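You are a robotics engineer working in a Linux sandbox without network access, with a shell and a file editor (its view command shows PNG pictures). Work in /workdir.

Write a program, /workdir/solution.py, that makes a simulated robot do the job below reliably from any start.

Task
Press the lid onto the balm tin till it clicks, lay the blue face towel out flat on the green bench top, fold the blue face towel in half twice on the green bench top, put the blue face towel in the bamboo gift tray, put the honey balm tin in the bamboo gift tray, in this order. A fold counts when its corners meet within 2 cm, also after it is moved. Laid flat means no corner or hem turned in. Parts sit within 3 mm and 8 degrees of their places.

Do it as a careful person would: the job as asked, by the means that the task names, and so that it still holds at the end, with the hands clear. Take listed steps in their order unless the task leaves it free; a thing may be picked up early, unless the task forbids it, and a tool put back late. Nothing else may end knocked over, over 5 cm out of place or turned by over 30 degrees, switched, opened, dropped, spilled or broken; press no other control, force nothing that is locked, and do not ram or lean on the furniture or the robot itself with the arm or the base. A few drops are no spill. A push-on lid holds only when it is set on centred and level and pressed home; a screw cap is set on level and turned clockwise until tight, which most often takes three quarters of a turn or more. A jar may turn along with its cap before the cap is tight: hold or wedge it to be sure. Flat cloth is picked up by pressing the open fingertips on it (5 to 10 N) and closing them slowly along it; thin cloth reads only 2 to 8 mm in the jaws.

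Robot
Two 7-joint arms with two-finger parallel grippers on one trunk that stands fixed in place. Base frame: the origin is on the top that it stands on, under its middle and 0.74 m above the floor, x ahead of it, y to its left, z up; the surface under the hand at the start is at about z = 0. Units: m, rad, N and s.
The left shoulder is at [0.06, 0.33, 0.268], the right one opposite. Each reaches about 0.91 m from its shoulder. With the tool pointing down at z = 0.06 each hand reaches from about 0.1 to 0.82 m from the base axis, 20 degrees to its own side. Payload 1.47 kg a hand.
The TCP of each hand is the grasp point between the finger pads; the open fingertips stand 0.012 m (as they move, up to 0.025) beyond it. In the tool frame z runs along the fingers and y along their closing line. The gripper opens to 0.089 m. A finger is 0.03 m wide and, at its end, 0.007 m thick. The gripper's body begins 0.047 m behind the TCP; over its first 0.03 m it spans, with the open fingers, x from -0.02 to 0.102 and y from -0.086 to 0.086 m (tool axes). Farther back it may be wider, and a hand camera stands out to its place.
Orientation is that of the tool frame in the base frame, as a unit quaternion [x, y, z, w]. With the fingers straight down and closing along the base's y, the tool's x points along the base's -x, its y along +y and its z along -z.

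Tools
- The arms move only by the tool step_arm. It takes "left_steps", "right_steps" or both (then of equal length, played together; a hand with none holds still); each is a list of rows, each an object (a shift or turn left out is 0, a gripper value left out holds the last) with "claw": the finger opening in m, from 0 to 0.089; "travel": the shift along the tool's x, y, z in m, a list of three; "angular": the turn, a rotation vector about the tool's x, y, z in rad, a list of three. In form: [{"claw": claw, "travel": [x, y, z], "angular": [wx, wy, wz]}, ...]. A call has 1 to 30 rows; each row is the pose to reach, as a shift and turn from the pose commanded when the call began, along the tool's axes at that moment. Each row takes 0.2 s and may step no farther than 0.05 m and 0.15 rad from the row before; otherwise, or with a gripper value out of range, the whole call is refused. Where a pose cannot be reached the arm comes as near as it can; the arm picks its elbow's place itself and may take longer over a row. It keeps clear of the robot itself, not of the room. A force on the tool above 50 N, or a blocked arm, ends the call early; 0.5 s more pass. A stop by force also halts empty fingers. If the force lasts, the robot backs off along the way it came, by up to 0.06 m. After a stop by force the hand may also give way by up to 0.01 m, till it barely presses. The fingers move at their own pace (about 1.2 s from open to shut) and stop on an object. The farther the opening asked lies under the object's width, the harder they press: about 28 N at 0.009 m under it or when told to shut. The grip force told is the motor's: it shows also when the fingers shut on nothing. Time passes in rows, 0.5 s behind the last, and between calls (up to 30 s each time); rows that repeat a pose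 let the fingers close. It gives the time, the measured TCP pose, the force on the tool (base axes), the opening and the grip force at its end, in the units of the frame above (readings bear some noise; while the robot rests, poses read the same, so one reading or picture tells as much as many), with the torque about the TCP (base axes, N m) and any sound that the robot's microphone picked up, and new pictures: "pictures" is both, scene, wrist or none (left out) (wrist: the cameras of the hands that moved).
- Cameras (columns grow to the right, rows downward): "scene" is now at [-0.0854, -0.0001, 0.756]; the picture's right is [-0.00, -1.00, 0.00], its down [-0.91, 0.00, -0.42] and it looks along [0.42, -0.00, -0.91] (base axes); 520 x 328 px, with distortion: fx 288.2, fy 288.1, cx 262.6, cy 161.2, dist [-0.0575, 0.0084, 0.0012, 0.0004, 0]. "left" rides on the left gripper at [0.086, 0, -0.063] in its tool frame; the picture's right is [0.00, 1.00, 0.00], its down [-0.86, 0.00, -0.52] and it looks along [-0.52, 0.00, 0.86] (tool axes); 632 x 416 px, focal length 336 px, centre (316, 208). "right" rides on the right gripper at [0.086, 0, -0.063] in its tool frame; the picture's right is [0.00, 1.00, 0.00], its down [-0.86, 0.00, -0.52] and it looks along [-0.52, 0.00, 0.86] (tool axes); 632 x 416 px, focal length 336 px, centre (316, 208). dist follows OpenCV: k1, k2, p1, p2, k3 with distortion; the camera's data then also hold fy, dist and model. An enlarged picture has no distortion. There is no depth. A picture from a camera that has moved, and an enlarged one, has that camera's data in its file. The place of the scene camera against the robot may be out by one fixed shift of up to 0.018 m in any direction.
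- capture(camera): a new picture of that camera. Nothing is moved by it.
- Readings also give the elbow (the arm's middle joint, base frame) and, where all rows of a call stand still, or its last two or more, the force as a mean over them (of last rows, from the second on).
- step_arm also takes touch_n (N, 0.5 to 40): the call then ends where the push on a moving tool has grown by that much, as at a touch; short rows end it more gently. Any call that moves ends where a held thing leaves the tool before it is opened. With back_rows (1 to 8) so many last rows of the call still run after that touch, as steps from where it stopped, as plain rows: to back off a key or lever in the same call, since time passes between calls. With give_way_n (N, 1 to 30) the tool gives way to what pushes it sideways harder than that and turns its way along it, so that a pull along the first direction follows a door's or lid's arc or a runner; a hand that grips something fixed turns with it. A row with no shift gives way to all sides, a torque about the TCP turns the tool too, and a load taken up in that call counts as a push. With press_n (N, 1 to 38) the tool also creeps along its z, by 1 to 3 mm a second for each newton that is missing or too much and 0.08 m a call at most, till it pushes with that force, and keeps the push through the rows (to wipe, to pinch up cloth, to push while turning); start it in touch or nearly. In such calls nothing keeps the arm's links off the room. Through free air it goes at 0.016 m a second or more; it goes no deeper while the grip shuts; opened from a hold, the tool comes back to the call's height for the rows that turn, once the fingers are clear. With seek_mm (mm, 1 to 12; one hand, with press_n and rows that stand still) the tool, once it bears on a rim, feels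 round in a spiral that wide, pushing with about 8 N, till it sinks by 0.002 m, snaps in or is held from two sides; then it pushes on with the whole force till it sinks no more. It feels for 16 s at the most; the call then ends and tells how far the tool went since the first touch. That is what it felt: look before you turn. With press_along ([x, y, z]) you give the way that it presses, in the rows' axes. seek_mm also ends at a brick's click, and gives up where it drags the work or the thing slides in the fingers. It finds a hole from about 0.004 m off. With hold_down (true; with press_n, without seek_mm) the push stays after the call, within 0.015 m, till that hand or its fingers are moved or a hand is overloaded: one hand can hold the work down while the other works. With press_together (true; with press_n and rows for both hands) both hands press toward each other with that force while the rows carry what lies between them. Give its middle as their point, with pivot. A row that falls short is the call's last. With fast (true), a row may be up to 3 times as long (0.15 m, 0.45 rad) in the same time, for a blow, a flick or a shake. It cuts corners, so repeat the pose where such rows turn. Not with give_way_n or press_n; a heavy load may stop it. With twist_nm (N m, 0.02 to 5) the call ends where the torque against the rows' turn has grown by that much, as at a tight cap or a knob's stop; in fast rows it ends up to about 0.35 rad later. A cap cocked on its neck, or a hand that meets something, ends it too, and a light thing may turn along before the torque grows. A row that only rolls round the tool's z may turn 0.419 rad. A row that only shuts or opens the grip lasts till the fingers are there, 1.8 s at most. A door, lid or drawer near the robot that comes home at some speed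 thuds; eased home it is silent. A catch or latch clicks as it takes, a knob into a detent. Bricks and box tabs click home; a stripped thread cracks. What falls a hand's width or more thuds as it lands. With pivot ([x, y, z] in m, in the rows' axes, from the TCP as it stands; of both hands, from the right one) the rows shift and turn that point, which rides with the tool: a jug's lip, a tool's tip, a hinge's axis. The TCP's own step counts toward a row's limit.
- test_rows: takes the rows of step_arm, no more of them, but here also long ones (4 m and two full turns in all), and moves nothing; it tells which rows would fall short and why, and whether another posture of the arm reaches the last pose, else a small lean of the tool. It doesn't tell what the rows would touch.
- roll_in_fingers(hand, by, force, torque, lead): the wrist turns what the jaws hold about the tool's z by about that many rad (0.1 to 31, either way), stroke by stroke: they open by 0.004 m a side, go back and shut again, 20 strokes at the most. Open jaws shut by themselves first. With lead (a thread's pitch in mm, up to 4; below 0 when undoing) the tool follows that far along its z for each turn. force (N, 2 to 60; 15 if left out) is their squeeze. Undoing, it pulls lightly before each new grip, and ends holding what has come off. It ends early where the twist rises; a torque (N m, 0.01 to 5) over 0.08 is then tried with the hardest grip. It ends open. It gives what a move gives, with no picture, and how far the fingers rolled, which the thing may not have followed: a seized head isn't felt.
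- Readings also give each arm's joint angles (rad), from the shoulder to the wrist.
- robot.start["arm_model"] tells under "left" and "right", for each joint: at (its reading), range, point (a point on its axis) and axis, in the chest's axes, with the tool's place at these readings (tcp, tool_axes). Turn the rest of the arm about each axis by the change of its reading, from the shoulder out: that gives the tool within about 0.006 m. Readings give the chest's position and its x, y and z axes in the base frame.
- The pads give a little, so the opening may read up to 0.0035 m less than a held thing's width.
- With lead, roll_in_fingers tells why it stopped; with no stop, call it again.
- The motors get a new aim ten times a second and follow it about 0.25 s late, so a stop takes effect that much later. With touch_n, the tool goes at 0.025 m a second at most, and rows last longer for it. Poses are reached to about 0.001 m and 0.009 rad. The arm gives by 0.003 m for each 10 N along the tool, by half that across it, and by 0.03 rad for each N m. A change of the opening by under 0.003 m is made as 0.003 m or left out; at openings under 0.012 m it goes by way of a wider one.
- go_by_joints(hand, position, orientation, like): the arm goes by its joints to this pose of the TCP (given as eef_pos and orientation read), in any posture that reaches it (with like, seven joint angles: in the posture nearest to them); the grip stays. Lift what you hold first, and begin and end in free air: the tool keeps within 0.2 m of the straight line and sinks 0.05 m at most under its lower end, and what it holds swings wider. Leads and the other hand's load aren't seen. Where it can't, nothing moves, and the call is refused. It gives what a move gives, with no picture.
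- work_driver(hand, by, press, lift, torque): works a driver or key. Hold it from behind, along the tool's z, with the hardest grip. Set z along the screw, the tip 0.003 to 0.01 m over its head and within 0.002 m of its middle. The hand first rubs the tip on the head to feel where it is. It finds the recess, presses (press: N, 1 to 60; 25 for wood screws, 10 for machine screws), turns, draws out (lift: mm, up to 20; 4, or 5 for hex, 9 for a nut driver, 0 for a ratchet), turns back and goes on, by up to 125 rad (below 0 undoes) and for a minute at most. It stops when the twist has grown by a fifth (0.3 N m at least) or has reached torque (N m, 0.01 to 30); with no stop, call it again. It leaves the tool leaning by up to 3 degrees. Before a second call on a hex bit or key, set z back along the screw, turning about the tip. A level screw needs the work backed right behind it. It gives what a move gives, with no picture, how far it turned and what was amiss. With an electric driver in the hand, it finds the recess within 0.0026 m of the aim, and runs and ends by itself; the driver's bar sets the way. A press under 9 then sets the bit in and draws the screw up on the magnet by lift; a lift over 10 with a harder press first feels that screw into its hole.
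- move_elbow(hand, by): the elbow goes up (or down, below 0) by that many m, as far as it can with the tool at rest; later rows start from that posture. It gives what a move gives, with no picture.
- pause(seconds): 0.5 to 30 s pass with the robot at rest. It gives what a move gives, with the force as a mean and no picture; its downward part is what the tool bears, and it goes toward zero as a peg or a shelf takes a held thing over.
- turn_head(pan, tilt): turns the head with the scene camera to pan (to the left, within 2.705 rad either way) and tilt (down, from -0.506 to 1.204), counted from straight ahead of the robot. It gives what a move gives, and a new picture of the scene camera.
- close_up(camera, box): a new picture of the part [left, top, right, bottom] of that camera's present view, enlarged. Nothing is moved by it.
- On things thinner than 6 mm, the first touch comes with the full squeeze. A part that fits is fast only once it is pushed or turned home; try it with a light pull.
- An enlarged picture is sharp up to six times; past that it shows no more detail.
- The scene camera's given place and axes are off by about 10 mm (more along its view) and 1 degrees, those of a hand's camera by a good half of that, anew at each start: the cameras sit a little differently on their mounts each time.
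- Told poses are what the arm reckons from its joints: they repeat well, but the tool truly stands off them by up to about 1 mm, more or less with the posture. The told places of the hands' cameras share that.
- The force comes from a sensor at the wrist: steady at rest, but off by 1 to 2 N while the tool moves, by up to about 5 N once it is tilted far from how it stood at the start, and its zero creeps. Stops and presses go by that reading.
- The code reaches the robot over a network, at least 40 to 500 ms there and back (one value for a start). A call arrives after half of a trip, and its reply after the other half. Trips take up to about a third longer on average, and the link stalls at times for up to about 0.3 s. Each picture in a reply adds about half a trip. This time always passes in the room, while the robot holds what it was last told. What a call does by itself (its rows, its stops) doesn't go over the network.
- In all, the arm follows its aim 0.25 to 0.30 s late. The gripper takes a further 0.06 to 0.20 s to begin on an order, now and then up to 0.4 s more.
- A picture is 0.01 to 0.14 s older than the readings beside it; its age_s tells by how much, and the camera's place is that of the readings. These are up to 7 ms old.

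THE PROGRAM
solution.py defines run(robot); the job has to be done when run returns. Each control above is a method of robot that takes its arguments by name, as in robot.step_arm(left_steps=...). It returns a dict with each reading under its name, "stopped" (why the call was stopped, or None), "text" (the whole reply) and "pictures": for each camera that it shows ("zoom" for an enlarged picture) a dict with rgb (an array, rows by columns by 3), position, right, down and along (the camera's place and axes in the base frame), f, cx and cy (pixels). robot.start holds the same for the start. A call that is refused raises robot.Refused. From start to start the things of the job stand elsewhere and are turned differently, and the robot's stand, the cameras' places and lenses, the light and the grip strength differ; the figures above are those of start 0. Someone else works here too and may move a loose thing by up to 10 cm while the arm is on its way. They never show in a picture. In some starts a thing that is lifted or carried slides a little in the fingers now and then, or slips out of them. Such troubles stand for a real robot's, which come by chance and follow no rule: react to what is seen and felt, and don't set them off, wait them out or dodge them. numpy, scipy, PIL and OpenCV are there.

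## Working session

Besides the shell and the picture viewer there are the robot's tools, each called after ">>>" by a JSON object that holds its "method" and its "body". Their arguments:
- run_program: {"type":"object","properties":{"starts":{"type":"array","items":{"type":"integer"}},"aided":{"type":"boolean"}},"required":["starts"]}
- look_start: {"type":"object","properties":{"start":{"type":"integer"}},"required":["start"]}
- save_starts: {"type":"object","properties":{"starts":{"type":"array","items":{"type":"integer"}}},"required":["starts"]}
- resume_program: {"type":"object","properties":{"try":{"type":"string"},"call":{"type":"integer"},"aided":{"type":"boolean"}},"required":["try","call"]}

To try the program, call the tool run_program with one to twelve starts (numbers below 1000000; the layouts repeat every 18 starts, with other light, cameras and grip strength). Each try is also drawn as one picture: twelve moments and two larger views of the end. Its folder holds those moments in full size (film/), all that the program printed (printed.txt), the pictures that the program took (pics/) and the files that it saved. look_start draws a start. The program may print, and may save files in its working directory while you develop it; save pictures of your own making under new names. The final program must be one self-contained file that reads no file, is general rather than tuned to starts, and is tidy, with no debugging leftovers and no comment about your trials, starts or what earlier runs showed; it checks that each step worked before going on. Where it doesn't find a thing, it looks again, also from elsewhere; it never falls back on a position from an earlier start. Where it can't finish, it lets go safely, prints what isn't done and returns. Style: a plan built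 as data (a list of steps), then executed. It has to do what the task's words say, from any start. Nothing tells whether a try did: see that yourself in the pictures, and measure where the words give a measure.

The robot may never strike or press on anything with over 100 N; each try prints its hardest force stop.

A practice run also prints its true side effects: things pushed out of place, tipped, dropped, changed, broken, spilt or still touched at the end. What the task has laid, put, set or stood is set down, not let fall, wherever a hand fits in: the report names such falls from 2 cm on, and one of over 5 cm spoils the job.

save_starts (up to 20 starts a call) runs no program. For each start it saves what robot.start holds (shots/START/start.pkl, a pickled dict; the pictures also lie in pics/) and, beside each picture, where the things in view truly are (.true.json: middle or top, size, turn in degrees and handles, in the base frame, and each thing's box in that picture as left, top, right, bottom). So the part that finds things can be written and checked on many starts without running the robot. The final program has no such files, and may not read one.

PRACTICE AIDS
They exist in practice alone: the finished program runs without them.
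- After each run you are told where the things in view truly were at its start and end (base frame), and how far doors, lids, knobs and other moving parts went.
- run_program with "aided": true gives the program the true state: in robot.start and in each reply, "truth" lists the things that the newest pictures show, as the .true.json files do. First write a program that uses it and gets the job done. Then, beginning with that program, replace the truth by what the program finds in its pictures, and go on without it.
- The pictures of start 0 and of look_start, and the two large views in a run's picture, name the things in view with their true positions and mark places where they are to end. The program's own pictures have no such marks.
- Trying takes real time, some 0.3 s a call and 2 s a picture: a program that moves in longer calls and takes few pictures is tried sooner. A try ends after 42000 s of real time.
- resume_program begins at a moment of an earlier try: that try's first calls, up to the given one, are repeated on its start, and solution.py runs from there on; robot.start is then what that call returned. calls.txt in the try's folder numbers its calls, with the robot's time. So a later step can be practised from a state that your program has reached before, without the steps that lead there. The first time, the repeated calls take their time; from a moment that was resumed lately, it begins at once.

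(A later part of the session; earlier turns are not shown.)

```bash
cd /workdir; cat src/f_towel.py; cat src/z_plan.py
```

```text
# ---------------------------------------------------------------- the towel

HOVER = 0.085
INWARD = {"left": -np.pi / 2, "right": np.pi / 2}      # from each hand to the other, while both hold the towel
TRAILING = [(0, 0.49), (0.08, 0.435), (0.25, 0.355), (0.37, 0.245)]                           # to the right and up
LAYING = [(0.03, 1.02), (0.2, 0.9), (0.54, 0.66), (0.85, 0.36), (1.05, 0.12), (1.12, 0.06)]  # ahead and up, in towel widths
STEEPEST = 0.32                                        # lean of a hand that shuts on a pile

# How the towel is pinched at a hem when it lies in so many layers: its sides, the grip's distance from the corner,
# the opening, the lean and the push, and the opening down to which the inner finger keeps its place.
Pile = namedtuple("Pile", "sides inset width lean push swept")
PILES = {1: Pile((TOWEL_WIDTH, TOWEL_LENGTH), 0.02, 0.038, 0.087, 7, None),
         2: Pile((0.146, 0.413), 0.045, 0.046, 0.135, 7, 0.02),
         4: Pile((0.15, 0.209), 0.06, 0.088, 0.13, 10, 0.032)}

# How it is folded from there: the hands' course (share of the way, height) and their lean at its end, how far the pinch
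# drags the towel, and how far short of their goal and aside of it the fingers let go. The outer layer of the second fold
# comes out short by the crease's girth, and the top layer gains when the pile is drawn: `short` and `aside` allow for both.
Fold = namedtuple("Fold", "course roll drag short aside")
FOLDS = {1: Fold([(0.03, 0.04), (0.2, 0.08), (0.45, 0.09), (0.7, 0.06), (0.86, 0.04), (1, 0.024)],
                 0.15, 0.015, 0.031, {"left": -0.003, "right": 0.0035}),
         2: Fold([(0.03, 0.04), (0.2, 0.10), (0.45, 0.13), (0.7, 0.09), (0.86, 0.055), (0.95, 0.045), (1, 0.032)],
                 0.45, 0.0, 0.045, {"right": 0.002})}

Grip = namedtuple("Grip", "pose width push")


def sweep(start, width, last):
    """The poses and openings of a leaning hand that shuts or opens at the end of a pile. The finger on the pile stays
    where it is, so that the layers don't slide on each other; the other one sweeps along the bench."""
    line = across(way(start[3]))
    onto, lean = line * np.sign(line @ start[4:]), abs(line @ start[4:])

    def inner_tip(p, opening):
        return backed(p, shortening(opening))[:3] + opening / 2 * axes(p)[:, 1] * np.sign(axes(p)[:2, 1] @ onto)

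    openings = np.linspace(width, last, round(abs(width - last) / 0.005) + 1)
    poses = [start + np.r_[0, 0, 0, 0, (min(STEEPEST, lean * (width + 0.007) / (opening + 0.007)) - lean) * onto] for opening in openings]
    return [p + np.r_[inner_tip(start, width) - inner_tip(p, opening), 0, 0, 0] for p, opening in zip(poses, openings)], list(openings)


class Towel:
    """Both hands' work on the towel."""

    def __init__(self, rig, bench):
        self.rig, self.bench = rig, bench
        self.place, self.cloth, self.corners = None, None, None
        self.twist = {}             # of each holding hand's heading against the way to the other grip
        self.hung_by = None         # where the point lies that the towel last hung by: the tip farthest from it is a true corner
        self.missed = []            # where grips led to nothing
        self.rounds = 0             # by tips in a row

    def look(self, z):
        """Looks down on the whole towel."""
        self.bench.park("left")
        middle = self.bench.zone() - [TOWEL_WIDTH / 2, TOWEL_LENGTH / 2]
        places = [middle - [0.04, 0.08] if self.place is None else self.place, middle, middle + [0, 0.25], middle - [0.12, 0]]
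        for height in (0.48, 0.5, 0.56, 0.6, 0.6, 0.6, 0.6):
            xy = np.clip((places.pop(0) if places else middle) + [0.02, 0], [0.3, self.rig.walls[1] + 0.22], [self.rig.walls[0] - 0.15, 0.2])
            cloth = find_cloth(self.bench.look_from("right", looking_down("right", xy, height)), z)
            if cloth and cloth.whole:
                self.cloth, self.place = cloth, cloth.middle
                return cloth
            if cloth:
                places.insert(0, (cloth.points.min(0) + cloth.points.max(0)) / 2)
        raise Trouble("the towel is not in sight as a whole")

    def lies_in(self, layers, stray=0.012, margins=(0.016, 0.016)):
        """Looks whether the towel lies in its zone as a rectangle of so many layers, with its length across the bench."""
        self.cloth = None
        quad, misfit = self.look(0.002 + 0.003 * layers).quad()
        self.corners = [Corner(quad[i], [unit(quad[j % 4] - quad[i]) for j in (i - 1, i + 1)]) for i in range(4)]
        sides, zone = np.linalg.norm(np.roll(quad, -1, 0) - quad, axis=1).reshape(2, 2), self.bench.zone()
        return (misfit < stray and (np.abs(sides - PILES[layers].sides) < margins).all() and self.cloth.smooth()
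                and gap(quad[1], zone) < 0.07 and quad[:, 0].max() < zone[0] + 0.03 and abs(self.leftward()[0]) < 0.17)

    def leftward(self):
        near_left, far_left, far_right, near_right = self.corners
        return unit(near_left.place + far_left.place - near_right.place - far_right.place)

    def hindrance(self, hand, grip):
        """How far a grip is out of the arm's reach or too near to a wall."""
        return overreach(hand, grip.pose) + 2 * max(self.rig.crowding(p, grip.width) for p in (grip.pose, backed(grip.pose, HOVER)))

    def grip(self, hand, xy, along, later, width, push, lean=(0.0, 0.0)):
        """A pinch that closes across `along`, such that the wrist can turn that to a later pose's heading."""
        options = []
        for twist in np.pi * np.arange(-2, 3):
            heading = later[3] + wrap(angle(along) - later[3]) + twist
            winding = max(abs(heading - azimuth(hand, xy)), abs(later[3] + twist - azimuth(hand, later)))
            for tilt in np.arange(-0.6, 0.61, 0.025) if winding < 3 else []:
                grip = Grip(pose(xy, 0, heading, lean + tilt * way(heading)), width, push)
                options.append((5 * beyond(winding, 2.3) + 0.5 * (twist != 0) + 50 * self.hindrance(hand, grip) + abs(tilt), twist, grip))
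        _, self.twist[hand], grip = min(options, key=lambda option: option[0])
        return grip

    def tip_grip(self, hand, corner, along, later):
        """The pinch that scoops up a whole tip, with both fingers on the bench."""
        return self.grip(hand, corner.place + 0.035 * corner.inward, along, later, 0.08 if corner.opening > 1.15 else 0.065, 7)

    def top_grip(self, hand, corner, along, later):
        """The pinch for a pleat of the top layer alone, with both fingers on the cloth."""
        return self.grip(hand, corner.place + 0.065 * corner.inward, along, later, 0.04, 7)

    def hem_grip(self, hand, corner, along, later, layers=1):
        """The pinch for a hem, with one finger beside it on the bench and one on the cloth."""
        hem = max(corner.edges, key=lambda edge: edge @ along)
        onto = across(hem) * np.sign(across(hem) @ corner.inward)
        pile = PILES[layers]
        xy = corner.place + pile.inset * hem + (pile.width / 2 - (0.007 if layers == 1 else 0.008)) * onto
        return self.grip(hand, xy, along, later, pile.width, pile.push, pile.lean * onto)

    def sight(self, hand, corner, layers=1):
        """The corner as the hand over it sees it."""
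        near = [c for patch in cloth_patches(self.bench.look(hand), 0.002 + 0.003 * layers) for c in patch.corners(15 if layers == 1 else 24)
                if gap(c.place, corner.place) < 0.03 and c.inward @ corner.inward > 0.7]
        if not near:
            raise Trouble("the towel's corner is not where it showed")
        return min(near, key=lambda c: gap(c.place, corner.place))

    def take(self, corners, plan, later, layers=1):
        """Looks at the corners from close by and pinches them; `plan` gives the hands' grips for them."""
        grips = plan(corners)
        self.rig.travel({hand: backed(grip.pose, HOVER) for hand, grip in grips.items()}, rest=1,
                        claw={hand: grip.width for hand, grip in grips.items()}, ahead=self.outlook(grips, later))
        self.pinch(plan({hand: self.sight(hand, corner, layers) for hand, corner in corners.items()}), later, layers)

    def outlook(self, grips, later):
        return {hand: [backed(p, -0.015), in_reach(hand, raised(p, 0.1)), later[hand] + [0, 0, 0, self.twist[hand], 0, 0]]
                for hand, (p, _, _) in grips.items()}

    def pinch(self, grips, later, layers=1):
        """Sets the open fingertips down and closes them slowly while they press."""
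        widths = {hand: grip.width for hand, grip in grips.items()}

        def down_to(*heights):
            return {hand: [backed(p, z - shortening(width)) for z in heights] for hand, (p, width, _) in grips.items()}

        self.rig.move(down_to(0.06, 0.03), step=0.02, claw=widths, rest=1, ahead=self.outlook(grips, later))
        self.rig.move(down_to(-0.006), step=0.005, touch_n=2.5)
        push = max(grip.push for grip in grips.values())
        if layers == 1:
            self.rig.call("step_arm", press_n=push,
                          **{hand + "_steps": [{"claw": width}] * 3 + [{"claw": width / 2}] for hand, width in widths.items()})
        else:
            (hand, width), = widths.items()
            poses, openings = sweep(self.rig.pose(hand), width, PILES[layers].swept)
            self.rig.step({hand: poses[:1] * 3 + poses}, {hand: [width] * 3 + openings}, press_n=push)
        self.rig.set_claw(grips, 0, press_n=push)
        self.check_hold(*grips)

    def check_hold(self, *hands):
        for hand in hands:
            if not self.rig.holds(hand):
                raise Trouble(f"the {hand} hand doesn't hold the towel")

    def release(self, *hands, width=0.02):
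        self.rig.set_claw(hands, max(width, *(self.rig.width(hand) + 0.012 for hand in hands)))
        self.rig.move({hand: in_reach(hand, backed(self.rig.pose(hand), 0.07)) for hand in hands}, step=0.025)

    def ease_off(self, hand):
        """Pins the held pile down with the inner finger and swings the other one away, so that the layers unbend in place."""
        self.rig.move({hand: raised(self.rig.pose(hand), 0.0)}, step=0.004, touch_n=3)
        self.rig.call("step_arm", press_n=8, **{hand + "_steps": [{}] * 3})
        poses, openings = sweep(self.rig.pose(hand), self.rig.width(hand), 0.085)
        self.rig.step({hand: poses[1:]}, {hand: openings[1:]}, press_n=8)
        self.rig.move({hand: raised(self.rig.pose(hand), 0.08)}, step=0.02)

    def let_go(self):
        """Lays the towel down on the bench, drawn out away from the robot, if it is in the air."""
        held = {hand: self.rig.pose(hand) for hand in SIDE if self.rig.holds(hand) and self.rig.pose(hand)[2] > 0.06}
        if not held:
            return
        if len(held) == 1:
            self.bench.park(*SIDE.keys() - held)
        (x, y), middle = self.bench.zone(), np.mean(list(held.values()), axis=0)
        y, z = (min(y - 0.1, -0.12), 0.4) if len(held) == 1 else (y - TOWEL_LENGTH / 2, max(middle[2], 0.1))
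        self.rig.move({hand: [in_reach(hand, raised(p, max(p[2], 0.75 * z)))]
                       + [in_reach(hand, pose((ahead, y + p[1] - middle[1]), up, p[3])) for ahead, up in ((max(0.2, x - 0.36), z), (x - 0.06, 0.05))]
                       for hand, p in held.items()}, step=0.03)
        self.release(*held, width=0.05)
        self.place, self.hung_by, self.missed = np.array([x - 0.2, y]), np.array([x - 0.06, y]), []

    def take_tip(self, hand, corner, later, grip):
        self.take({hand: corner}, lambda seen: {hand: grip(hand, seen[hand], seen[hand].inward, later[hand])}, later)

    def hem_grips(self, corners, later):
        along = unit(corners["left"].place - corners["right"].place)
        return {hand: (self.tip_grip if corner.opening < 1.15 else self.hem_grip)(hand, corner, -SIDE[hand] * along, later[hand])
                for hand, corner in corners.items()}

    def take_hem(self, corners, later):
        """Pinches a hem near both its ends."""
        self.take(corners, lambda seen: self.hem_grips(seen, later), later)

    def held_at(self, x, z, span, twist):
        """The poses of both hands that hold a stretch of the towel across the middle of its zone."""
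        middle = self.bench.zone()[1] - TOWEL_LENGTH / 2
        return {hand: in_reach(hand, pose((x, middle + SIDE[hand] * span / 2), z, INWARD[hand] + twist.get(hand, 0)), way(0))
                for hand in SIDE}

    def lay(self, longest, depth, last):
        """Hangs the towel up between the hands, draws it taut and lays it down away from the robot."""
        first = max(0.19, last - 1.12 * depth)
        here = {hand: self.rig.pose(hand) for hand in SIDE}
        hung = self.held_at(first, 1.1 * depth, min(np.linalg.norm((here["left"] - here["right"])[:3]), longest - 0.01) - 0.01, self.twist)
        self.rig.move({hand: [in_reach(hand, raised(here[hand], max(0.1, here[hand][2]))),
                              in_reach(hand, hung[hand] + (here[hand] - hung[hand]) * [0.5, 0.15, 0, 0.5, 0.5, 0.5]), hung[hand]]
                       for hand in SIDE}, step=0.035, rest=2)
        self.rig.move(self.held_at(first, 1.1 * depth, longest, self.twist), step=0.004, touch_n=2)
        self.check_hold(*SIDE)
        span = gap(self.rig.pose("left"), self.rig.pose("right")) - 0.004
        path = [self.held_at(first + (last - first) * ahead / 1.12, up * depth, span, self.twist) for ahead, up in LAYING]
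        self.rig.move({hand: [poses[hand] for poses in path] for hand in SIDE}, step=0.03)
        self.release(*SIDE)
        self.place, self.missed = self.bench.zone() - [depth / 2, TOWEL_LENGTH / 2], []
        return path[-1]["right"][:2]

    def misses(self, corner):
        return sum(gap(corner.place, place) < 0.03 for place in self.missed)

    def lay_by_tips(self, cloth, layered):
        """Lifts the towel by a tip, trails it over the bench and lays it out by that tip and the trailing one."""
        later, origin = self.held_at(0.2, 0.3, 0.45, {}), cloth.middle if self.hung_by is None else self.hung_by

        def merit(tip):
            return ((tip.place @ (1, 0.2 * (cloth.spread < 0.35)) if layered else gap(tip.place, origin)) - 0.02 * tip.opening - 0.15 * self.misses(tip)
                    - 10 * self.hindrance("right", self.tip_grip("right", tip, tip.inward, later["right"])))

        tip = max(cloth.corners(), key=merit, default=None)
        if tip is None:
            raise Trouble("the towel shows no corner")
        self.rounds += 1
        self.missed.append(tip.place)
        start = self.bench.zone() - [0.2, 0.02]
        self.take_tip("right", tip, {"right": pose(start, 0.49, INWARD["right"])}, self.top_grip if layered or self.rounds % 3 == 0 else self.tip_grip)
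        for lower, least in ((0, 0.22), (0.14, 0.28)):
            tip = self.trail([pose(start - [0, by], z - lower, INWARD["right"] + self.twist["right"]) for by, z in TRAILING])
            if tip and tip.place[1] - self.rig.pose("right")[1] > least:
                self.take_tip("left", tip, later, self.tip_grip)
                self.hung_by = self.lay(0.47, 0.24, self.bench.zone()[0] - 0.045)
                return
        self.let_go()

    def trail(self, poses):
        """Hangs the towel from the right hand and draws it along the bench; gives the tip that trails."""
        self.bench.park("left")
        here, poses = self.rig.pose("right"), [in_reach("right", p) for p in poses]
        rising = [raised(here, max(here[2], 0.12)), raised((here + poses[0]) / 2, poses[0][2] - 0.09)]
        self.rig.move({"right": [in_reach("right", p) for p in rising] + poses[:1]}, rest=3, ahead={"right": poses})
        self.rig.move({"right": poses}, step=0.035)
        self.check_hold("right")
        cloth = find_cloth(self.bench.look_from("left", looking_down("left", poses[0][:2] - [0, 0.02], 0.33)))
        return max(cloth.corners() if cloth else [], key=lambda c: c.place[1], default=None)

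    def long_hem(self, cloth):
        """The corners at the ends of a long hem that lies open on top and within reach, if there is one."""
        later, options = self.held_at(0.2, 0.3, 0.37, {}), []
        for pair in combinations(cloth.corners(), 2):
            left, right = sorted(pair, key=lambda c: -c.place[1])
            misfit = abs(gap(left.place, right.place) - TOWEL_LENGTH)
            if misfit > 0.06 or max(left.opening, right.opening) > 2.0 or left.place[1] - right.place[1] < 0.2:
                continue
            corners, edge = {"left": left, "right": right}, cloth.edge_along(left.place, right.place)
            grips = self.hem_grips(corners, later)
            hindrance = max(self.hindrance(hand, grip) for hand, grip in grips.items())
            if edge > 0.015 and hindrance < 0.012 and self.misses(left) + self.misses(right) < 4:
                lean = max(np.linalg.norm(grip.pose[4:]) for grip in grips.values())
                options.append((misfit + hindrance + 0.02 * lean - min(edge, 0.04), corners))
        return min(options, key=lambda option: option[0])[1] if options else None

    def fetch(self, cloth):
        """Lifts the towel off the tray by a pleat and lays it on the bench."""
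        tray = self.bench.tray
        inside = [tray.at(ahead, left) for ahead in (-0.04, 0, 0.04) for left in np.arange(-0.24, 0.12, 0.02) if abs(left + 0.165) > 0.04]
        xy = max(inside, key=lambda p: cloth.depth(p) - 0.03 * sum(gap(p, place) < 0.02 for place in self.missed))
        self.missed.append(xy)
        later = {"left": pose(xy, 0.3, -0.6)}
        grips = {"left": self.grip("left", xy, tray.axes[0], later["left"], 0.04, 6)}
        self.bench.park("right")
        self.rig.travel({"left": backed(grips["left"].pose, HOVER)}, claw=0.04)
        self.pinch(grips, later)
        self.rig.move({"left": raised(self.rig.pose("left"), 0.1)})
        self.let_go()

    def spread(self):
        """One round towards a flat towel: by a long hem if one shows, else by two tips."""
        cloth = self.cloth or self.look(0.005)
        if sum(self.bench.tray.holds(point, 0) for point in cloth.points) > 60:
            return self.fetch(cloth)
        quad, stray = cloth.quad()
        layered = stray < 0.025 and cloth.spread < 0.75 and all(abs(unit(quad[i] - quad[i - 1]) @ unit(quad[i - 1] - quad[i - 2])) < 0.3 for i in range(4))
        corners = None if layered else self.long_hem(cloth)
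        if corners is None:
            return self.lay_by_tips(cloth, layered)
        self.missed += [corner.place for corner in corners.values()]
        self.take_hem(corners, self.held_at(0.2, 0.3, 0.37, {}))
        self.lay(TOWEL_LENGTH - 0.02, TOWEL_WIDTH, self.bench.zone()[0] - 0.02)
        self.hung_by, self.rounds = None, 0

    def flat(self):
        return self.lies_in(1)

    def fold(self, goals, ahead, layers):
        """Carries the held corners over to the goal corners, lets them down there and lets go."""
        starts, fold = {hand: self.rig.pose(hand) for hand in goals}, FOLDS[layers]

        def course(corners):
            ways = {}
            for hand, corner in corners.items():
                start, hem = starts[hand], min(corner.edges, key=lambda edge: abs(edge @ ahead))
                end = corner.place + (PILES[layers].inset + fold.aside[hand]) * hem - fold.short * ahead
                roll = -(fold.roll + start[4:] @ ahead) * ahead
                ways[hand] = [in_reach(hand, pose(start[:2] + share * (end - start[:2]), z, start[3], start[4:] + min(1, share / 0.7) * roll),
                                       across(ahead) if layers == 1 else ahead) for share, z in fold.course]
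            return ways

        dragged = {hand: Corner(corner.place - fold.drag * ahead, corner.edges) for hand, corner in goals.items()}
        self.rig.move({hand: poses[:-1] for hand, poses in course(dragged).items()}, step=0.025, rest=2)
        seen = {hand: self.sight(hand, corner, layers) for hand, corner in dragged.items()}
        self.rig.move({hand: poses[-1] for hand, poses in course(seen).items()}, step=0.01)
        self.check_hold(*goals)
        self.release(*goals, width=0.015 + 0.005 * layers)
        self.place = np.mean([corner.place for corner in goals.values()], axis=0) - 0.08 * ahead

    def fold_once(self):
        """Folds the near hem onto the far one."""
        near_left, far_left, far_right, near_right = self.corners
        goals = {"left": far_left, "right": far_right}
        self.take_hem({"left": near_left, "right": near_right}, {hand: pose(goal.place, 0, INWARD[hand]) for hand, goal in goals.items()})
        self.fold(goals, unit(far_left.place + far_right.place - near_left.place - near_right.place), 1)

    def folded_once(self):
        return self.lies_in(2, 0.012, (0.009, 0.016))

    def take_end(self, hand, corner, towards, layers, later):
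        """Pinches all layers of a short side."""
        along = unit(towards.place - corner.place)
        self.take({hand: corner}, lambda seen: {hand: self.hem_grip(hand, seen[hand], along, pose(later, 0, angle(along)), layers)},
                  {hand: in_reach(hand, pose(later, 0.06, angle(along)))}, layers)

    def fold_twice(self):
        """Folds the right end onto the left one."""
        _, far_left, far_right, near_right = self.corners
        self.take_end("right", far_right, near_right, 2, far_left.place)
        self.fold({"right": far_left}, self.leftward(), 2)

    def folded_twice(self):
        return self.lies_in(4, 0.014, (0.014, 0.016))

    def pack(self):
        """Draws the folded towel by its open end over the tray's rim and lets it down inside.
        The hand stays low and keeps its lean, so that the layers don't slide on each other."""
        near_left, far_left, far_right, near_right = self.corners
        self.bench.park("right")
        self.bench.find_tray()
        tray, ahead = self.bench.tray, self.leftward()
        self.take_end("left", far_left, near_left, 4, tray.middle)
        if self.rig.width("left") < 0.014:
            raise Trouble("the left hand doesn't hold all four layers")
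        held = self.rig.pose("left")
        turn = wrap(angle(tray.length) - angle(ahead))
        aside = gap(near_left.place, far_left.place) / 2 - PILES[4].inset
        end = gap(far_left.place, far_right.place) - TRAY_INSIDE[1] / 2 - 0.03
        lean = Rotation.from_rotvec([0, 0, turn]).apply(np.r_[held[4:], 0])[:2]
        path = [pose(tray.at(aside, left), z, held[3] + turn, lean)
                for left, z in ((-0.19, 0.06), (end - 0.09, 0.06), (end - 0.04, 0.04), (end, 0.025))
                if left > tray.local(held)[1] + 0.02 or left == end]
        self.rig.move({"left": [raised(held, 0.04) + np.r_[0.015 * ahead, 0, 0, 0, 0]] + path}, step=0.022)
        self.check_hold("left")
        self.ease_off("left")
        self.place = tray.middle

    def packed(self):
        """Looks whether the towel lies inside the tray, still folded."""
        cloth = find_cloth(self.bench.find_tray(), 0.018)
        if cloth is None or not cloth.whole:
            return False
        quad, misfit = cloth.quad()
        sides = np.linalg.norm(np.roll(quad, -1, 0) - quad, axis=1).reshape(2, 2)
        return self.bench.tray.holds(cloth.points, -0.006) and misfit < 0.016 and (np.abs(sides - PILES[4].sides) < 0.02).all() and cloth.smooth()


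# ---------------------------------------------------------------- the plan

Step = namedtuple("Step", "name do check tries rescue", defaults=[None])


def make_plan(rig):
    bench = Bench(rig)
    tin, towel = Tin(rig, bench), Towel(rig, bench)
    return [
        Step("find the bench's edges and the tray", bench.survey, bench.surveyed, 2),
        Step("stand the tin on the bench", tin.stand, tin.stands, 6),
        Step("set the lid on the tin", tin.cover, tin.covered, 6),
        Step("press the lid till it clicks", tin.press, tin.shut, 4),
        Step("set the tin out of the towel's way", tin.set_aside, tin.aside, 4),
        Step("lay the towel out flat", towel.spread, towel.flat, 24, towel.let_go),
        Step("fold the towel in half", towel.fold_once, towel.folded_once, 7, towel.let_go),
        Step("fold the towel in half again", towel.fold_twice, towel.folded_twice, 6, towel.let_go),
        Step("put the towel in the tray", towel.pack, towel.packed, 4, towel.let_go),
        Step("put the tin in the tray", tin.pack, tin.packed, 4),
        Step("take the hands clear", bench.park, bench.clear, 2),
    ]


def attempt(action):
    """Carries an action out; gives its result, or the trouble that ended it."""
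    try:
        return action()
    except Trouble as trouble:
        print(f"  trouble: {trouble}")
        return trouble


def holds(step):
    result = attempt(step.check)
    return not isinstance(result, Trouble) and bool(result)


def execute(plan, rig):
    """Does the steps in order. After each, it falls back to the last step whose result still holds.
    Gives the steps that are not done."""
    done, tries = 0, Counter()
    while done < len(plan) and tries[done] < plan[done].tries:
        step = plan[done]
        tries[done] += 1
        print(step.name)
        if isinstance(attempt(step.do), Trouble):
            for action in filter(None, (step.rescue, rig.set_free)):
                attempt(action)
        done += 1
        while done and not holds(plan[done - 1]):
            done -= 1
    return plan[done:]


def run(robot):
    rig = Rig(robot)
    plan = make_plan(rig)
    undone = execute(plan, rig)
    if undone:
        attempt(rig.set_free)
        attempt(plan[-1].do)
        print("Not done: " + "; ".join(step.name for step in undone))
    else:
        print("The job is done.")
```

```bash
cd /workdir; cat src/a_core.py
```

```text
"""Close the balm tin, flatten and fold the face towel, and pack both into the gift tray."""
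from collections import Counter, namedtuple
from contextlib import suppress
from itertools import combinations, repeat

import cv2
import numpy as np
from scipy.ndimage import gaussian_filter1d, minimum_filter1d
from scipy.optimize import least_squares
from scipy.spatial.transform import Rotation

SIDE = {"left": 1.0, "right": -1.0}
BASE = {"left": np.array([0.06, 0.33]), "right": np.array([0.06, -0.33])}
OPEN = 0.089            # widest opening of a gripper
TIP = 0.0245            # nearly shut fingertips beyond the TCP
WRIST = 0.271           # wrist behind those fingertips
SHOULDER_Z = 0.268
HEAD_POST = (0.0, 0.0)


class Trouble(Exception):
    """A step did not go as it should."""


# ---------------------------------------------------------------- geometry

def unit(v):
    return np.asarray(v, float) / np.linalg.norm(v)


def way(a):
    return np.array([np.cos(a), np.sin(a)])


def angle(v):
    return float(np.arctan2(v[1], v[0]))


def wrap(a):
    return (a + np.pi) % (2 * np.pi) - np.pi


def across(v):
    return np.array([-v[1], v[0]])


def gap(a, b):
    return float(np.linalg.norm(np.subtract(a[:2], b[:2])))


def beyond(value, limit):
    return np.maximum(0, value - limit)


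def pose(xy, z, heading, lean=(0.0, 0.0)):
    """A hand's pose: the place of the shut fingertips, the direction of the camera's side,
    and the horizontal direction that the fingers point to, times their angle from the plumb."""
    return np.array([xy[0], xy[1], z, heading, lean[0], lean[1]], float)


def axes(p):
    c, s = way(p[3])
    return Rotation.from_rotvec([p[5], -p[4], 0]).as_matrix() @ np.array([[c, s, 0], [s, -c, 0], [0, 0, -1.0]])


def tcp(p):
    return p[:3] - TIP * axes(p)[:, 2]


def raised(p, z):
    return np.r_[p[:2], z, p[3:]]


def backed(p, by):
    return np.r_[p[:3] - by * axes(p)[:, 2], p[3:]]


def shortening(width):
    """How far the fingertips draw back as the jaws open."""
    return TIP + 0.030 - np.sqrt(0.055 ** 2 - (width / 2 - 0.009) ** 2)


def azimuth(hand, xy):
    return angle(np.asarray(xy)[:2] - BASE[hand])


def nearest_heading(hand, xy, heading, prefer=None):
    """The same closing line, turned by half turns into the wrist's range."""
    outward = azimuth(hand, xy)
    options = [a for a in heading + np.pi * np.arange(-3, 4) if abs(a - outward) <= 2.55]
    return min(options, key=lambda a: abs(a - (outward if prefer is None else prefer)))


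def overreach(hand, p):
    """How far the wrist would be too near to its shoulder or too far from it."""
    wrist = backed(p, WRIST)
    out, up = gap(wrist, BASE[hand]), wrist[2] - SHOULDER_Z
    return max(0.0, np.interp(up, [0.04, 0.19], [0.225, 0.13]) - out, np.hypot(out - 0.076, up) - 0.62)


def hull(p, width=OPEN):
    """The camera, the knuckles and the wrist of a hand as balls: their places and radii."""
    span = max(0.035, 0.022 + width / 2)
    balls = np.array([[0.086, 0.02, -0.09, 0.025], [0.086, -0.02, -0.09, 0.025], [0, span, -0.09, 0.02], [0, -span, -0.09, 0.02],
                      [0, 0, -0.17, 0.045], [0, 0, -0.225, 0.045], [0, 0, -0.28, 0.045]])
    return p[:3] + balls[:, :3] @ axes(p).T, balls[:, 3]


def room_between(p, q):
    (places, radii), (others, _) = hull(p), hull(q)
    return (np.linalg.norm(places[:, None] - others, axis=-1) - radii[:, None] - radii).min()


def near_post(p):
    places, radii = hull(p)
    return (np.linalg.norm(places[:, :2] - HEAD_POST, axis=1) - radii).min() < 0.05


def past_post(poses):
    """The poses turned, all the same way and as little as keeps the hand off the head's post."""
    turns = [[next((a for a in sign * np.arange(0, 1.7, 0.2) if not near_post(p + [0, 0, 0, a, 0, 0])), sign * 1.6) for p in poses]
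             for sign in (1, -1)]
    return [p + [0, 0, 0, a, 0, 0] for p, a in zip(poses, min(turns, key=lambda turn: abs(sum(turn))))]


def in_reach(hand, p, along=None):
    """The pose with the least added lean, radial or along a given line, that the arm reaches."""
    along = way(azimuth(hand, p)) if along is None else along
    options = [p + np.r_[0, 0, 0, 0, along * a] for a in sorted(np.arange(-0.6, 0.61, 0.025), key=abs)]
    return min(options, key=lambda o: round(overreach(hand, o), 3))


# ---------------------------------------------------------------- arms

Surroundings = namedtuple("Surroundings", "walls wrist_now wrist_later")     # the wrist is the other arm's


class Arm:
    """One arm's kinematics, to foresee where its elbow goes."""

    def __init__(self, start, hand):
        model, chest = start["arm_model"][hand], np.array(start["chest position"])
        self.hand = hand
        self.at, self.range = np.array(model["at"]), np.array(model["range"])
        self.points, self.tcp = np.array(model["point"]) + chest, np.array(model["tcp"]) + chest
        self.axes = np.array([unit(a) for a in model["axis"]])
        self.tool = np.array(model["tool_axes"]).T
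        self.skews = [np.cross(np.eye(3), a) for a in self.axes]

    def chain(self, q):
        turn, shift, points, lines = np.eye(3), np.zeros(3), np.empty((7, 3)), np.empty((7, 3))
        for i, (k, point, a) in enumerate(zip(self.skews, self.points, q - self.at)):
            points[i], lines[i] = turn @ point + shift, turn @ self.axes[i]
            turn = turn @ (np.eye(3) + np.sin(a) * k + (1 - np.cos(a)) * k @ k)
            shift = points[i] - turn @ point
        return turn @ self.tcp + shift, turn @ self.tool, points, lines

    def jacobian(self, q):
        place, tool, points, lines = self.chain(q)
        return place, tool, np.vstack([np.cross(lines, place - points).T, lines.T])

    def follow(self, q, p):
        """The joint angles after the least motion to a pose close by, and the error left."""
        goal, frame = tcp(p), axes(p)
        for _ in range(4):
            place, tool, jacobian = self.jacobian(q)
            error = np.r_[goal - place, cv2.Rodrigues(frame @ tool.T)[0].ravel()]
            if np.abs(error).max() < 5e-4:
                break
            step = jacobian.T @ np.linalg.solve(jacobian @ jacobian.T + 1e-4 * np.eye(6), error)
            q = np.clip(q + step * min(1, 0.4 / np.abs(step).max()), *self.range.T)
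        return q, np.abs(error).max()

    def swings(self, q, p, around):
        """The ways to swing the elbow while the hand stays at its pose, each a list of postures."""
        floor, idle = min(self.strain(q, around)[0] - 0.002, 0.02), np.linalg.svd(self.jacobian(q)[2])[2][-1]
        for motion in (idle, -idle):
            postures = [q]
            while len(postures) < 12:
                ahead, error = self.follow(postures[-1] + 0.4 * motion, p)
                apart, before = (np.linalg.norm(self.chain(posture)[2][3] - around.wrist_now) for posture in (ahead, q))
                if error > 0.002 or self.play(ahead).min() < 0.01 or self.strain(ahead, around)[0] < floor or apart < min(0.23, before):
                    break
                idle_there = np.linalg.svd(self.jacobian(ahead)[2])[2][-1]
                postures, motion = postures + [ahead], idle_there * np.sign(idle_there @ motion)
                yield postures[1:]

    def play(self, q):
        return np.minimum(q - self.range[:, 0], self.range[:, 1] - q)

    def strain(self, q, around):
        """How far the elbow and the forearm stay from the walls, and how awkward the posture is all in all."""
        _, _, points, lines = self.chain(q)
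        elbow, wrist, out = points[3], points[4], SIDE[self.hand] * lines[3]
        balls = np.array([elbow + 0.085 * out, elbow - 0.02 * out, wrist + 0.2 * SIDE[self.hand] * lines[4] + 0.07 * out,
                          wrist + 0.03 * lines[5], wrist - 0.03 * lines[5]])
        room = min(around.walls[0] - balls[:, 0].max(), balls[:, 1].min() - around.walls[1]) - 0.05
        swung = abs((elbow[:2] - BASE[self.hand]) @ across(way(azimuth(self.hand, wrist))))
        return room, (4 * beyond(1, room / 0.05) ** 2 + 0.3 * beyond(1, room / 0.12) + 3 * beyond(swung, 0.16)
                      + 12 * beyond(0.14, gap(elbow, HEAD_POST)) + 12 * beyond(0.27, np.linalg.norm(elbow - around.wrist_later))
                      + 2 * (beyond(1, self.play(q) / [0.7, 0.3, 0.7, 0.04, 0.3, 0.3, 0.3]) ** 2).sum())

    def foresee(self, q, rows, around):
        """The arm's room and strain, now and at each row."""
        states = [self.strain(q, around)]
        for p in rows:
            q, error = self.follow(q, p)
            states.append(np.add(self.strain(q, around), [0, 3 * (error > 0.004)]))
        return np.transpose(states)


def rows_along(starts, paths, step):
    """Even rows through the hands' waypoints, as many for one hand as for the other."""
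    rows, last = {hand: [] for hand in paths}, dict(starts)
    for goals in zip(*paths.values()):
        moves = {hand: goal - last[hand] for hand, goal in zip(paths, goals)}
        count = max(1, *(int(np.ceil(max((np.linalg.norm(m[:3]) + TIP * np.linalg.norm(m[4:])) / step,
                                         np.linalg.norm(m[3:]) / 0.135))) for m in moves.values()))
        for hand, move in moves.items():
            rows[hand] += [last[hand] + move * (i + 1) / count for i in range(count)]
            last[hand] = last[hand] + move
    return rows


class Rig:
    """The robot, moved by poses in the base frame."""

    def __init__(self, robot):
        self.robot, self.state = robot, robot.start
        self.arms = {hand: Arm(robot.start, hand) for hand in SIDE}
        self.walls = np.array([0.58, -0.48])    # x ahead and y to the right: taken as near until they are seen
        self.walls_seen, self.clicked = False, False
        self.aims = {hand: self.pose(hand) for hand in SIDE}

    def call(self, name, **arguments):
        try:
            reply = getattr(self.robot, name)(**arguments)
        except self.robot.Refused as refusal:
            raise Trouble(f"{name} was refused: {refusal}") from refusal
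        if "left_eef_pos" in reply:
            self.state = reply
        self.clicked |= any(sound in str(reply.get("heard")) for sound in ("snap", "click"))
        return reply

    def width(self, hand):
        return self.state[hand + "_width"]

    def holds(self, hand):
        return 0.0015 < self.width(hand) < 0.06 and self.state[hand + "_gripper_force"] > 1

    def joints(self, hand):
        return np.array(self.state[hand + "_joint angles"])

    def frame(self, hand):
        return np.array(self.state[hand + "_eef_pos"]), Rotation.from_quat(self.state[hand + "_orientation"]).as_matrix()

    def pose(self, hand):
        place, tool = self.frame(hand)
        slant = np.hypot(*tool[:2, 2])
        lean = tool[:2, 2] / max(slant, 1e-9) * np.arctan2(slant, -tool[2, 2])
        heading = angle(Rotation.from_rotvec([-lean[1], lean[0], 0]).apply(tool[:, 0]))
        q = self.joints(hand)
        wound = -SIDE[hand] * (q[0] + q[2] - q[6])
        tip = place + TIP * tool[:, 2]
        return pose(tip, tip[2], wound + wrap(heading - wound), lean)

    def crowding(self, p, width):
        """How far the hand would come too near to a wall."""
        places, radii = hull(p, width)
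        return beyond(((places[:, :2] - self.walls) * [1, -1] + radii[:, None]).max(), -0.012)

    def around(self, hand):
        other, = SIDE.keys() - {hand}
        return Surroundings(self.walls, backed(self.pose(other), WRIST)[:3], backed(self.aims[other], WRIST)[:3])

    def ease_posture(self, hand, rows):
        """Swings the elbow beforehand, in short stages, if the rows would take it near a wall or a limit."""
        arm, here, q = self.arms[hand], self.pose(hand), self.joints(hand)

        def cost(swing):
            strains = arm.foresee(([q] + swing)[-1], rows, self.around(hand))[1]
            return (strains * 0.96 ** np.arange(len(strains))).max() + 0.02 * len(swing) + 0.1 * bool(swing)

        if cost([]) > 0.3 and here[2] > 0.011:
            with suppress(Trouble):
                for like in min([[], *arm.swings(q, here, self.around(hand))], key=cost):
                    self.call("go_by_joints", hand=hand, position=tcp(here).tolist(), like=like.tolist(),
                              orientation=Rotation.from_matrix(axes(here)).as_quat().tolist())

    def safe_rows(self, hand, rows):
        """How many of the rows to go before the elbow is seen to again."""
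        rooms, strains = self.arms[hand].foresee(self.joints(hand), rows, self.around(hand))
        tight = np.r_[strains[1:] > max(0.4, strains[0] + 0.15), True].argmax()
        close = np.r_[(rooms[1:] < min(0.015, rooms[0] - 0.002)) & self.walls_seen, True].argmax()
        return min(close, len(rows) if tight == len(rows) else max(2, tight - 1))

    def check_way(self, rows, claws):
        """Refuses rows that lead a hand too near to a wall or to the other hand."""
        for hand, poses in rows.items():
            width = self.width(hand) if claws[hand] is None else claws[hand]
            allowed = max(0.01, self.crowding(self.pose(hand), width) + 0.002)
            if self.walls_seen and any(self.crowding(p, width) > allowed for p in poses):
                raise Trouble(f"the {hand} hand would come too near to a wall")
        least = min(0.015, room_between(*map(self.pose, SIDE)) - 0.002)
        if any(room_between(*pair) < least for pair in zip(*(rows.get(hand, repeat(self.pose(hand))) for hand in SIDE))):
            raise Trouble("the hands would come too near to each other")

    def step(self, rows, claws, **options):
        """Plays rows of poses in one call; tells whether a touch ended it."""
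        steps = {}
        for hand, poses in rows.items():
            place, tool = self.frame(hand)
            steps[hand + "_steps"] = [dict({} if claw is None else {"claw": float(claw)}, travel=(tool.T @ (tcp(p) - place)).tolist(),
                                           angular=Rotation.from_matrix(tool.T @ axes(p)).as_rotvec().tolist())
                                      for p, claw in zip(poses, np.broadcast_to(claws[hand], len(poses)))]
        stopped = self.call("step_arm", **steps, **options)["stopped"]
        if stopped and "as much as was asked" not in stopped:
            raise Trouble(stopped)
        if not stopped and any(np.linalg.norm(self.pose(hand)[:3] - poses[-1][:3]) > 0.02 for hand, poses in rows.items()):
            raise Trouble("a hand fell short")
        return bool(stopped)

    def move(self, paths, step=0.045, claw=None, rest=0, ahead=None, **options):
        """Leads the hands through their waypoints; `ahead` holds those that are to follow later.
        Tells whether a touch ended the move."""
        claws = claw if isinstance(claw, dict) else dict.fromkeys(paths, claw)
        rows = rows_along({hand: self.pose(hand) for hand in paths}, {hand: np.atleast_2d(path) for hand, path in paths.items()}, step)
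        self.check_way(rows, claws)
        later = {}
        for hand, poses in rows.items():
            later[hand] = rows_along({hand: poses[-1]}, {hand: (ahead or {}).get(hand, [])}, 0.045)[hand]
            poses += poses[-1:] * rest
            self.aims[hand] = poses[-1]
        while any(rows.values()):
            for hand in SIDE:
                self.ease_posture(hand, rows.get(hand, []) + later.get(hand, []))
            while not (count := min(self.safe_rows(hand, poses[:30]) for hand, poses in rows.items())):
                if all(np.abs(poses[0] - self.pose(hand)).max() < 0.012 for hand, poses in rows.items()):
                    raise Trouble("an arm would come too near to a wall")
                rows = {hand: [(self.pose(hand) + poses[0]) / 2] + poses for hand, poses in rows.items()}
            if self.step({hand: poses[:count] for hand, poses in rows.items()}, claws, **options):
                return True
            rows = {hand: poses[count:] for hand, poses in rows.items()}
        return False

    def arc(self, hand, goal, height):
        """Waypoints up, round the arm's base and down to a pose."""
        here = self.pose(hand)
        top = max(height, min(here[2], goal[2]))
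        first, last = raised(here, max(top, here[2])), raised(goal, max(top, goal[2]))
        points = []
        for t in np.linspace(0, 1, 7):
            p = first + t * (last - first)
            bow = (1 - t) * min(gap(first, BASE[hand]), 0.28) + t * min(gap(last, BASE[hand]), 0.28)
            p[:2] = BASE[hand] + max(gap(p, BASE[hand]), bow) * way(azimuth(hand, p))
            points.append(in_reach(hand, p))
        return past_post(points) + [goal]

    def travel(self, goals, height=0.12, **options):
        """Takes the hands to their poses through free air."""
        self.move({hand: self.arc(hand, goal, height) for hand, goal in goals.items()}, **options)

    def set_claw(self, hands, *widths, **options):
        return self.call("step_arm", **{hand + "_steps": [{"claw": w} for w in widths] for hand in hands}, **options)

    def set_free(self):
        """Lowers the hands till what they hold bears on something, opens them and lifts them clear."""
        for hand in list(filter(self.holds, SIDE)):
            self.move({hand: in_reach(hand, raised(self.pose(hand), 0.0))}, step=0.005, touch_n=2)
            self.set_claw([hand], self.width(hand) + 0.02)
        for hand in SIDE:
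            if self.pose(hand)[2] < 0.1:
                self.move({hand: in_reach(hand, raised(self.pose(hand), 0.12))})
        self.set_claw(SIDE, OPEN)
```

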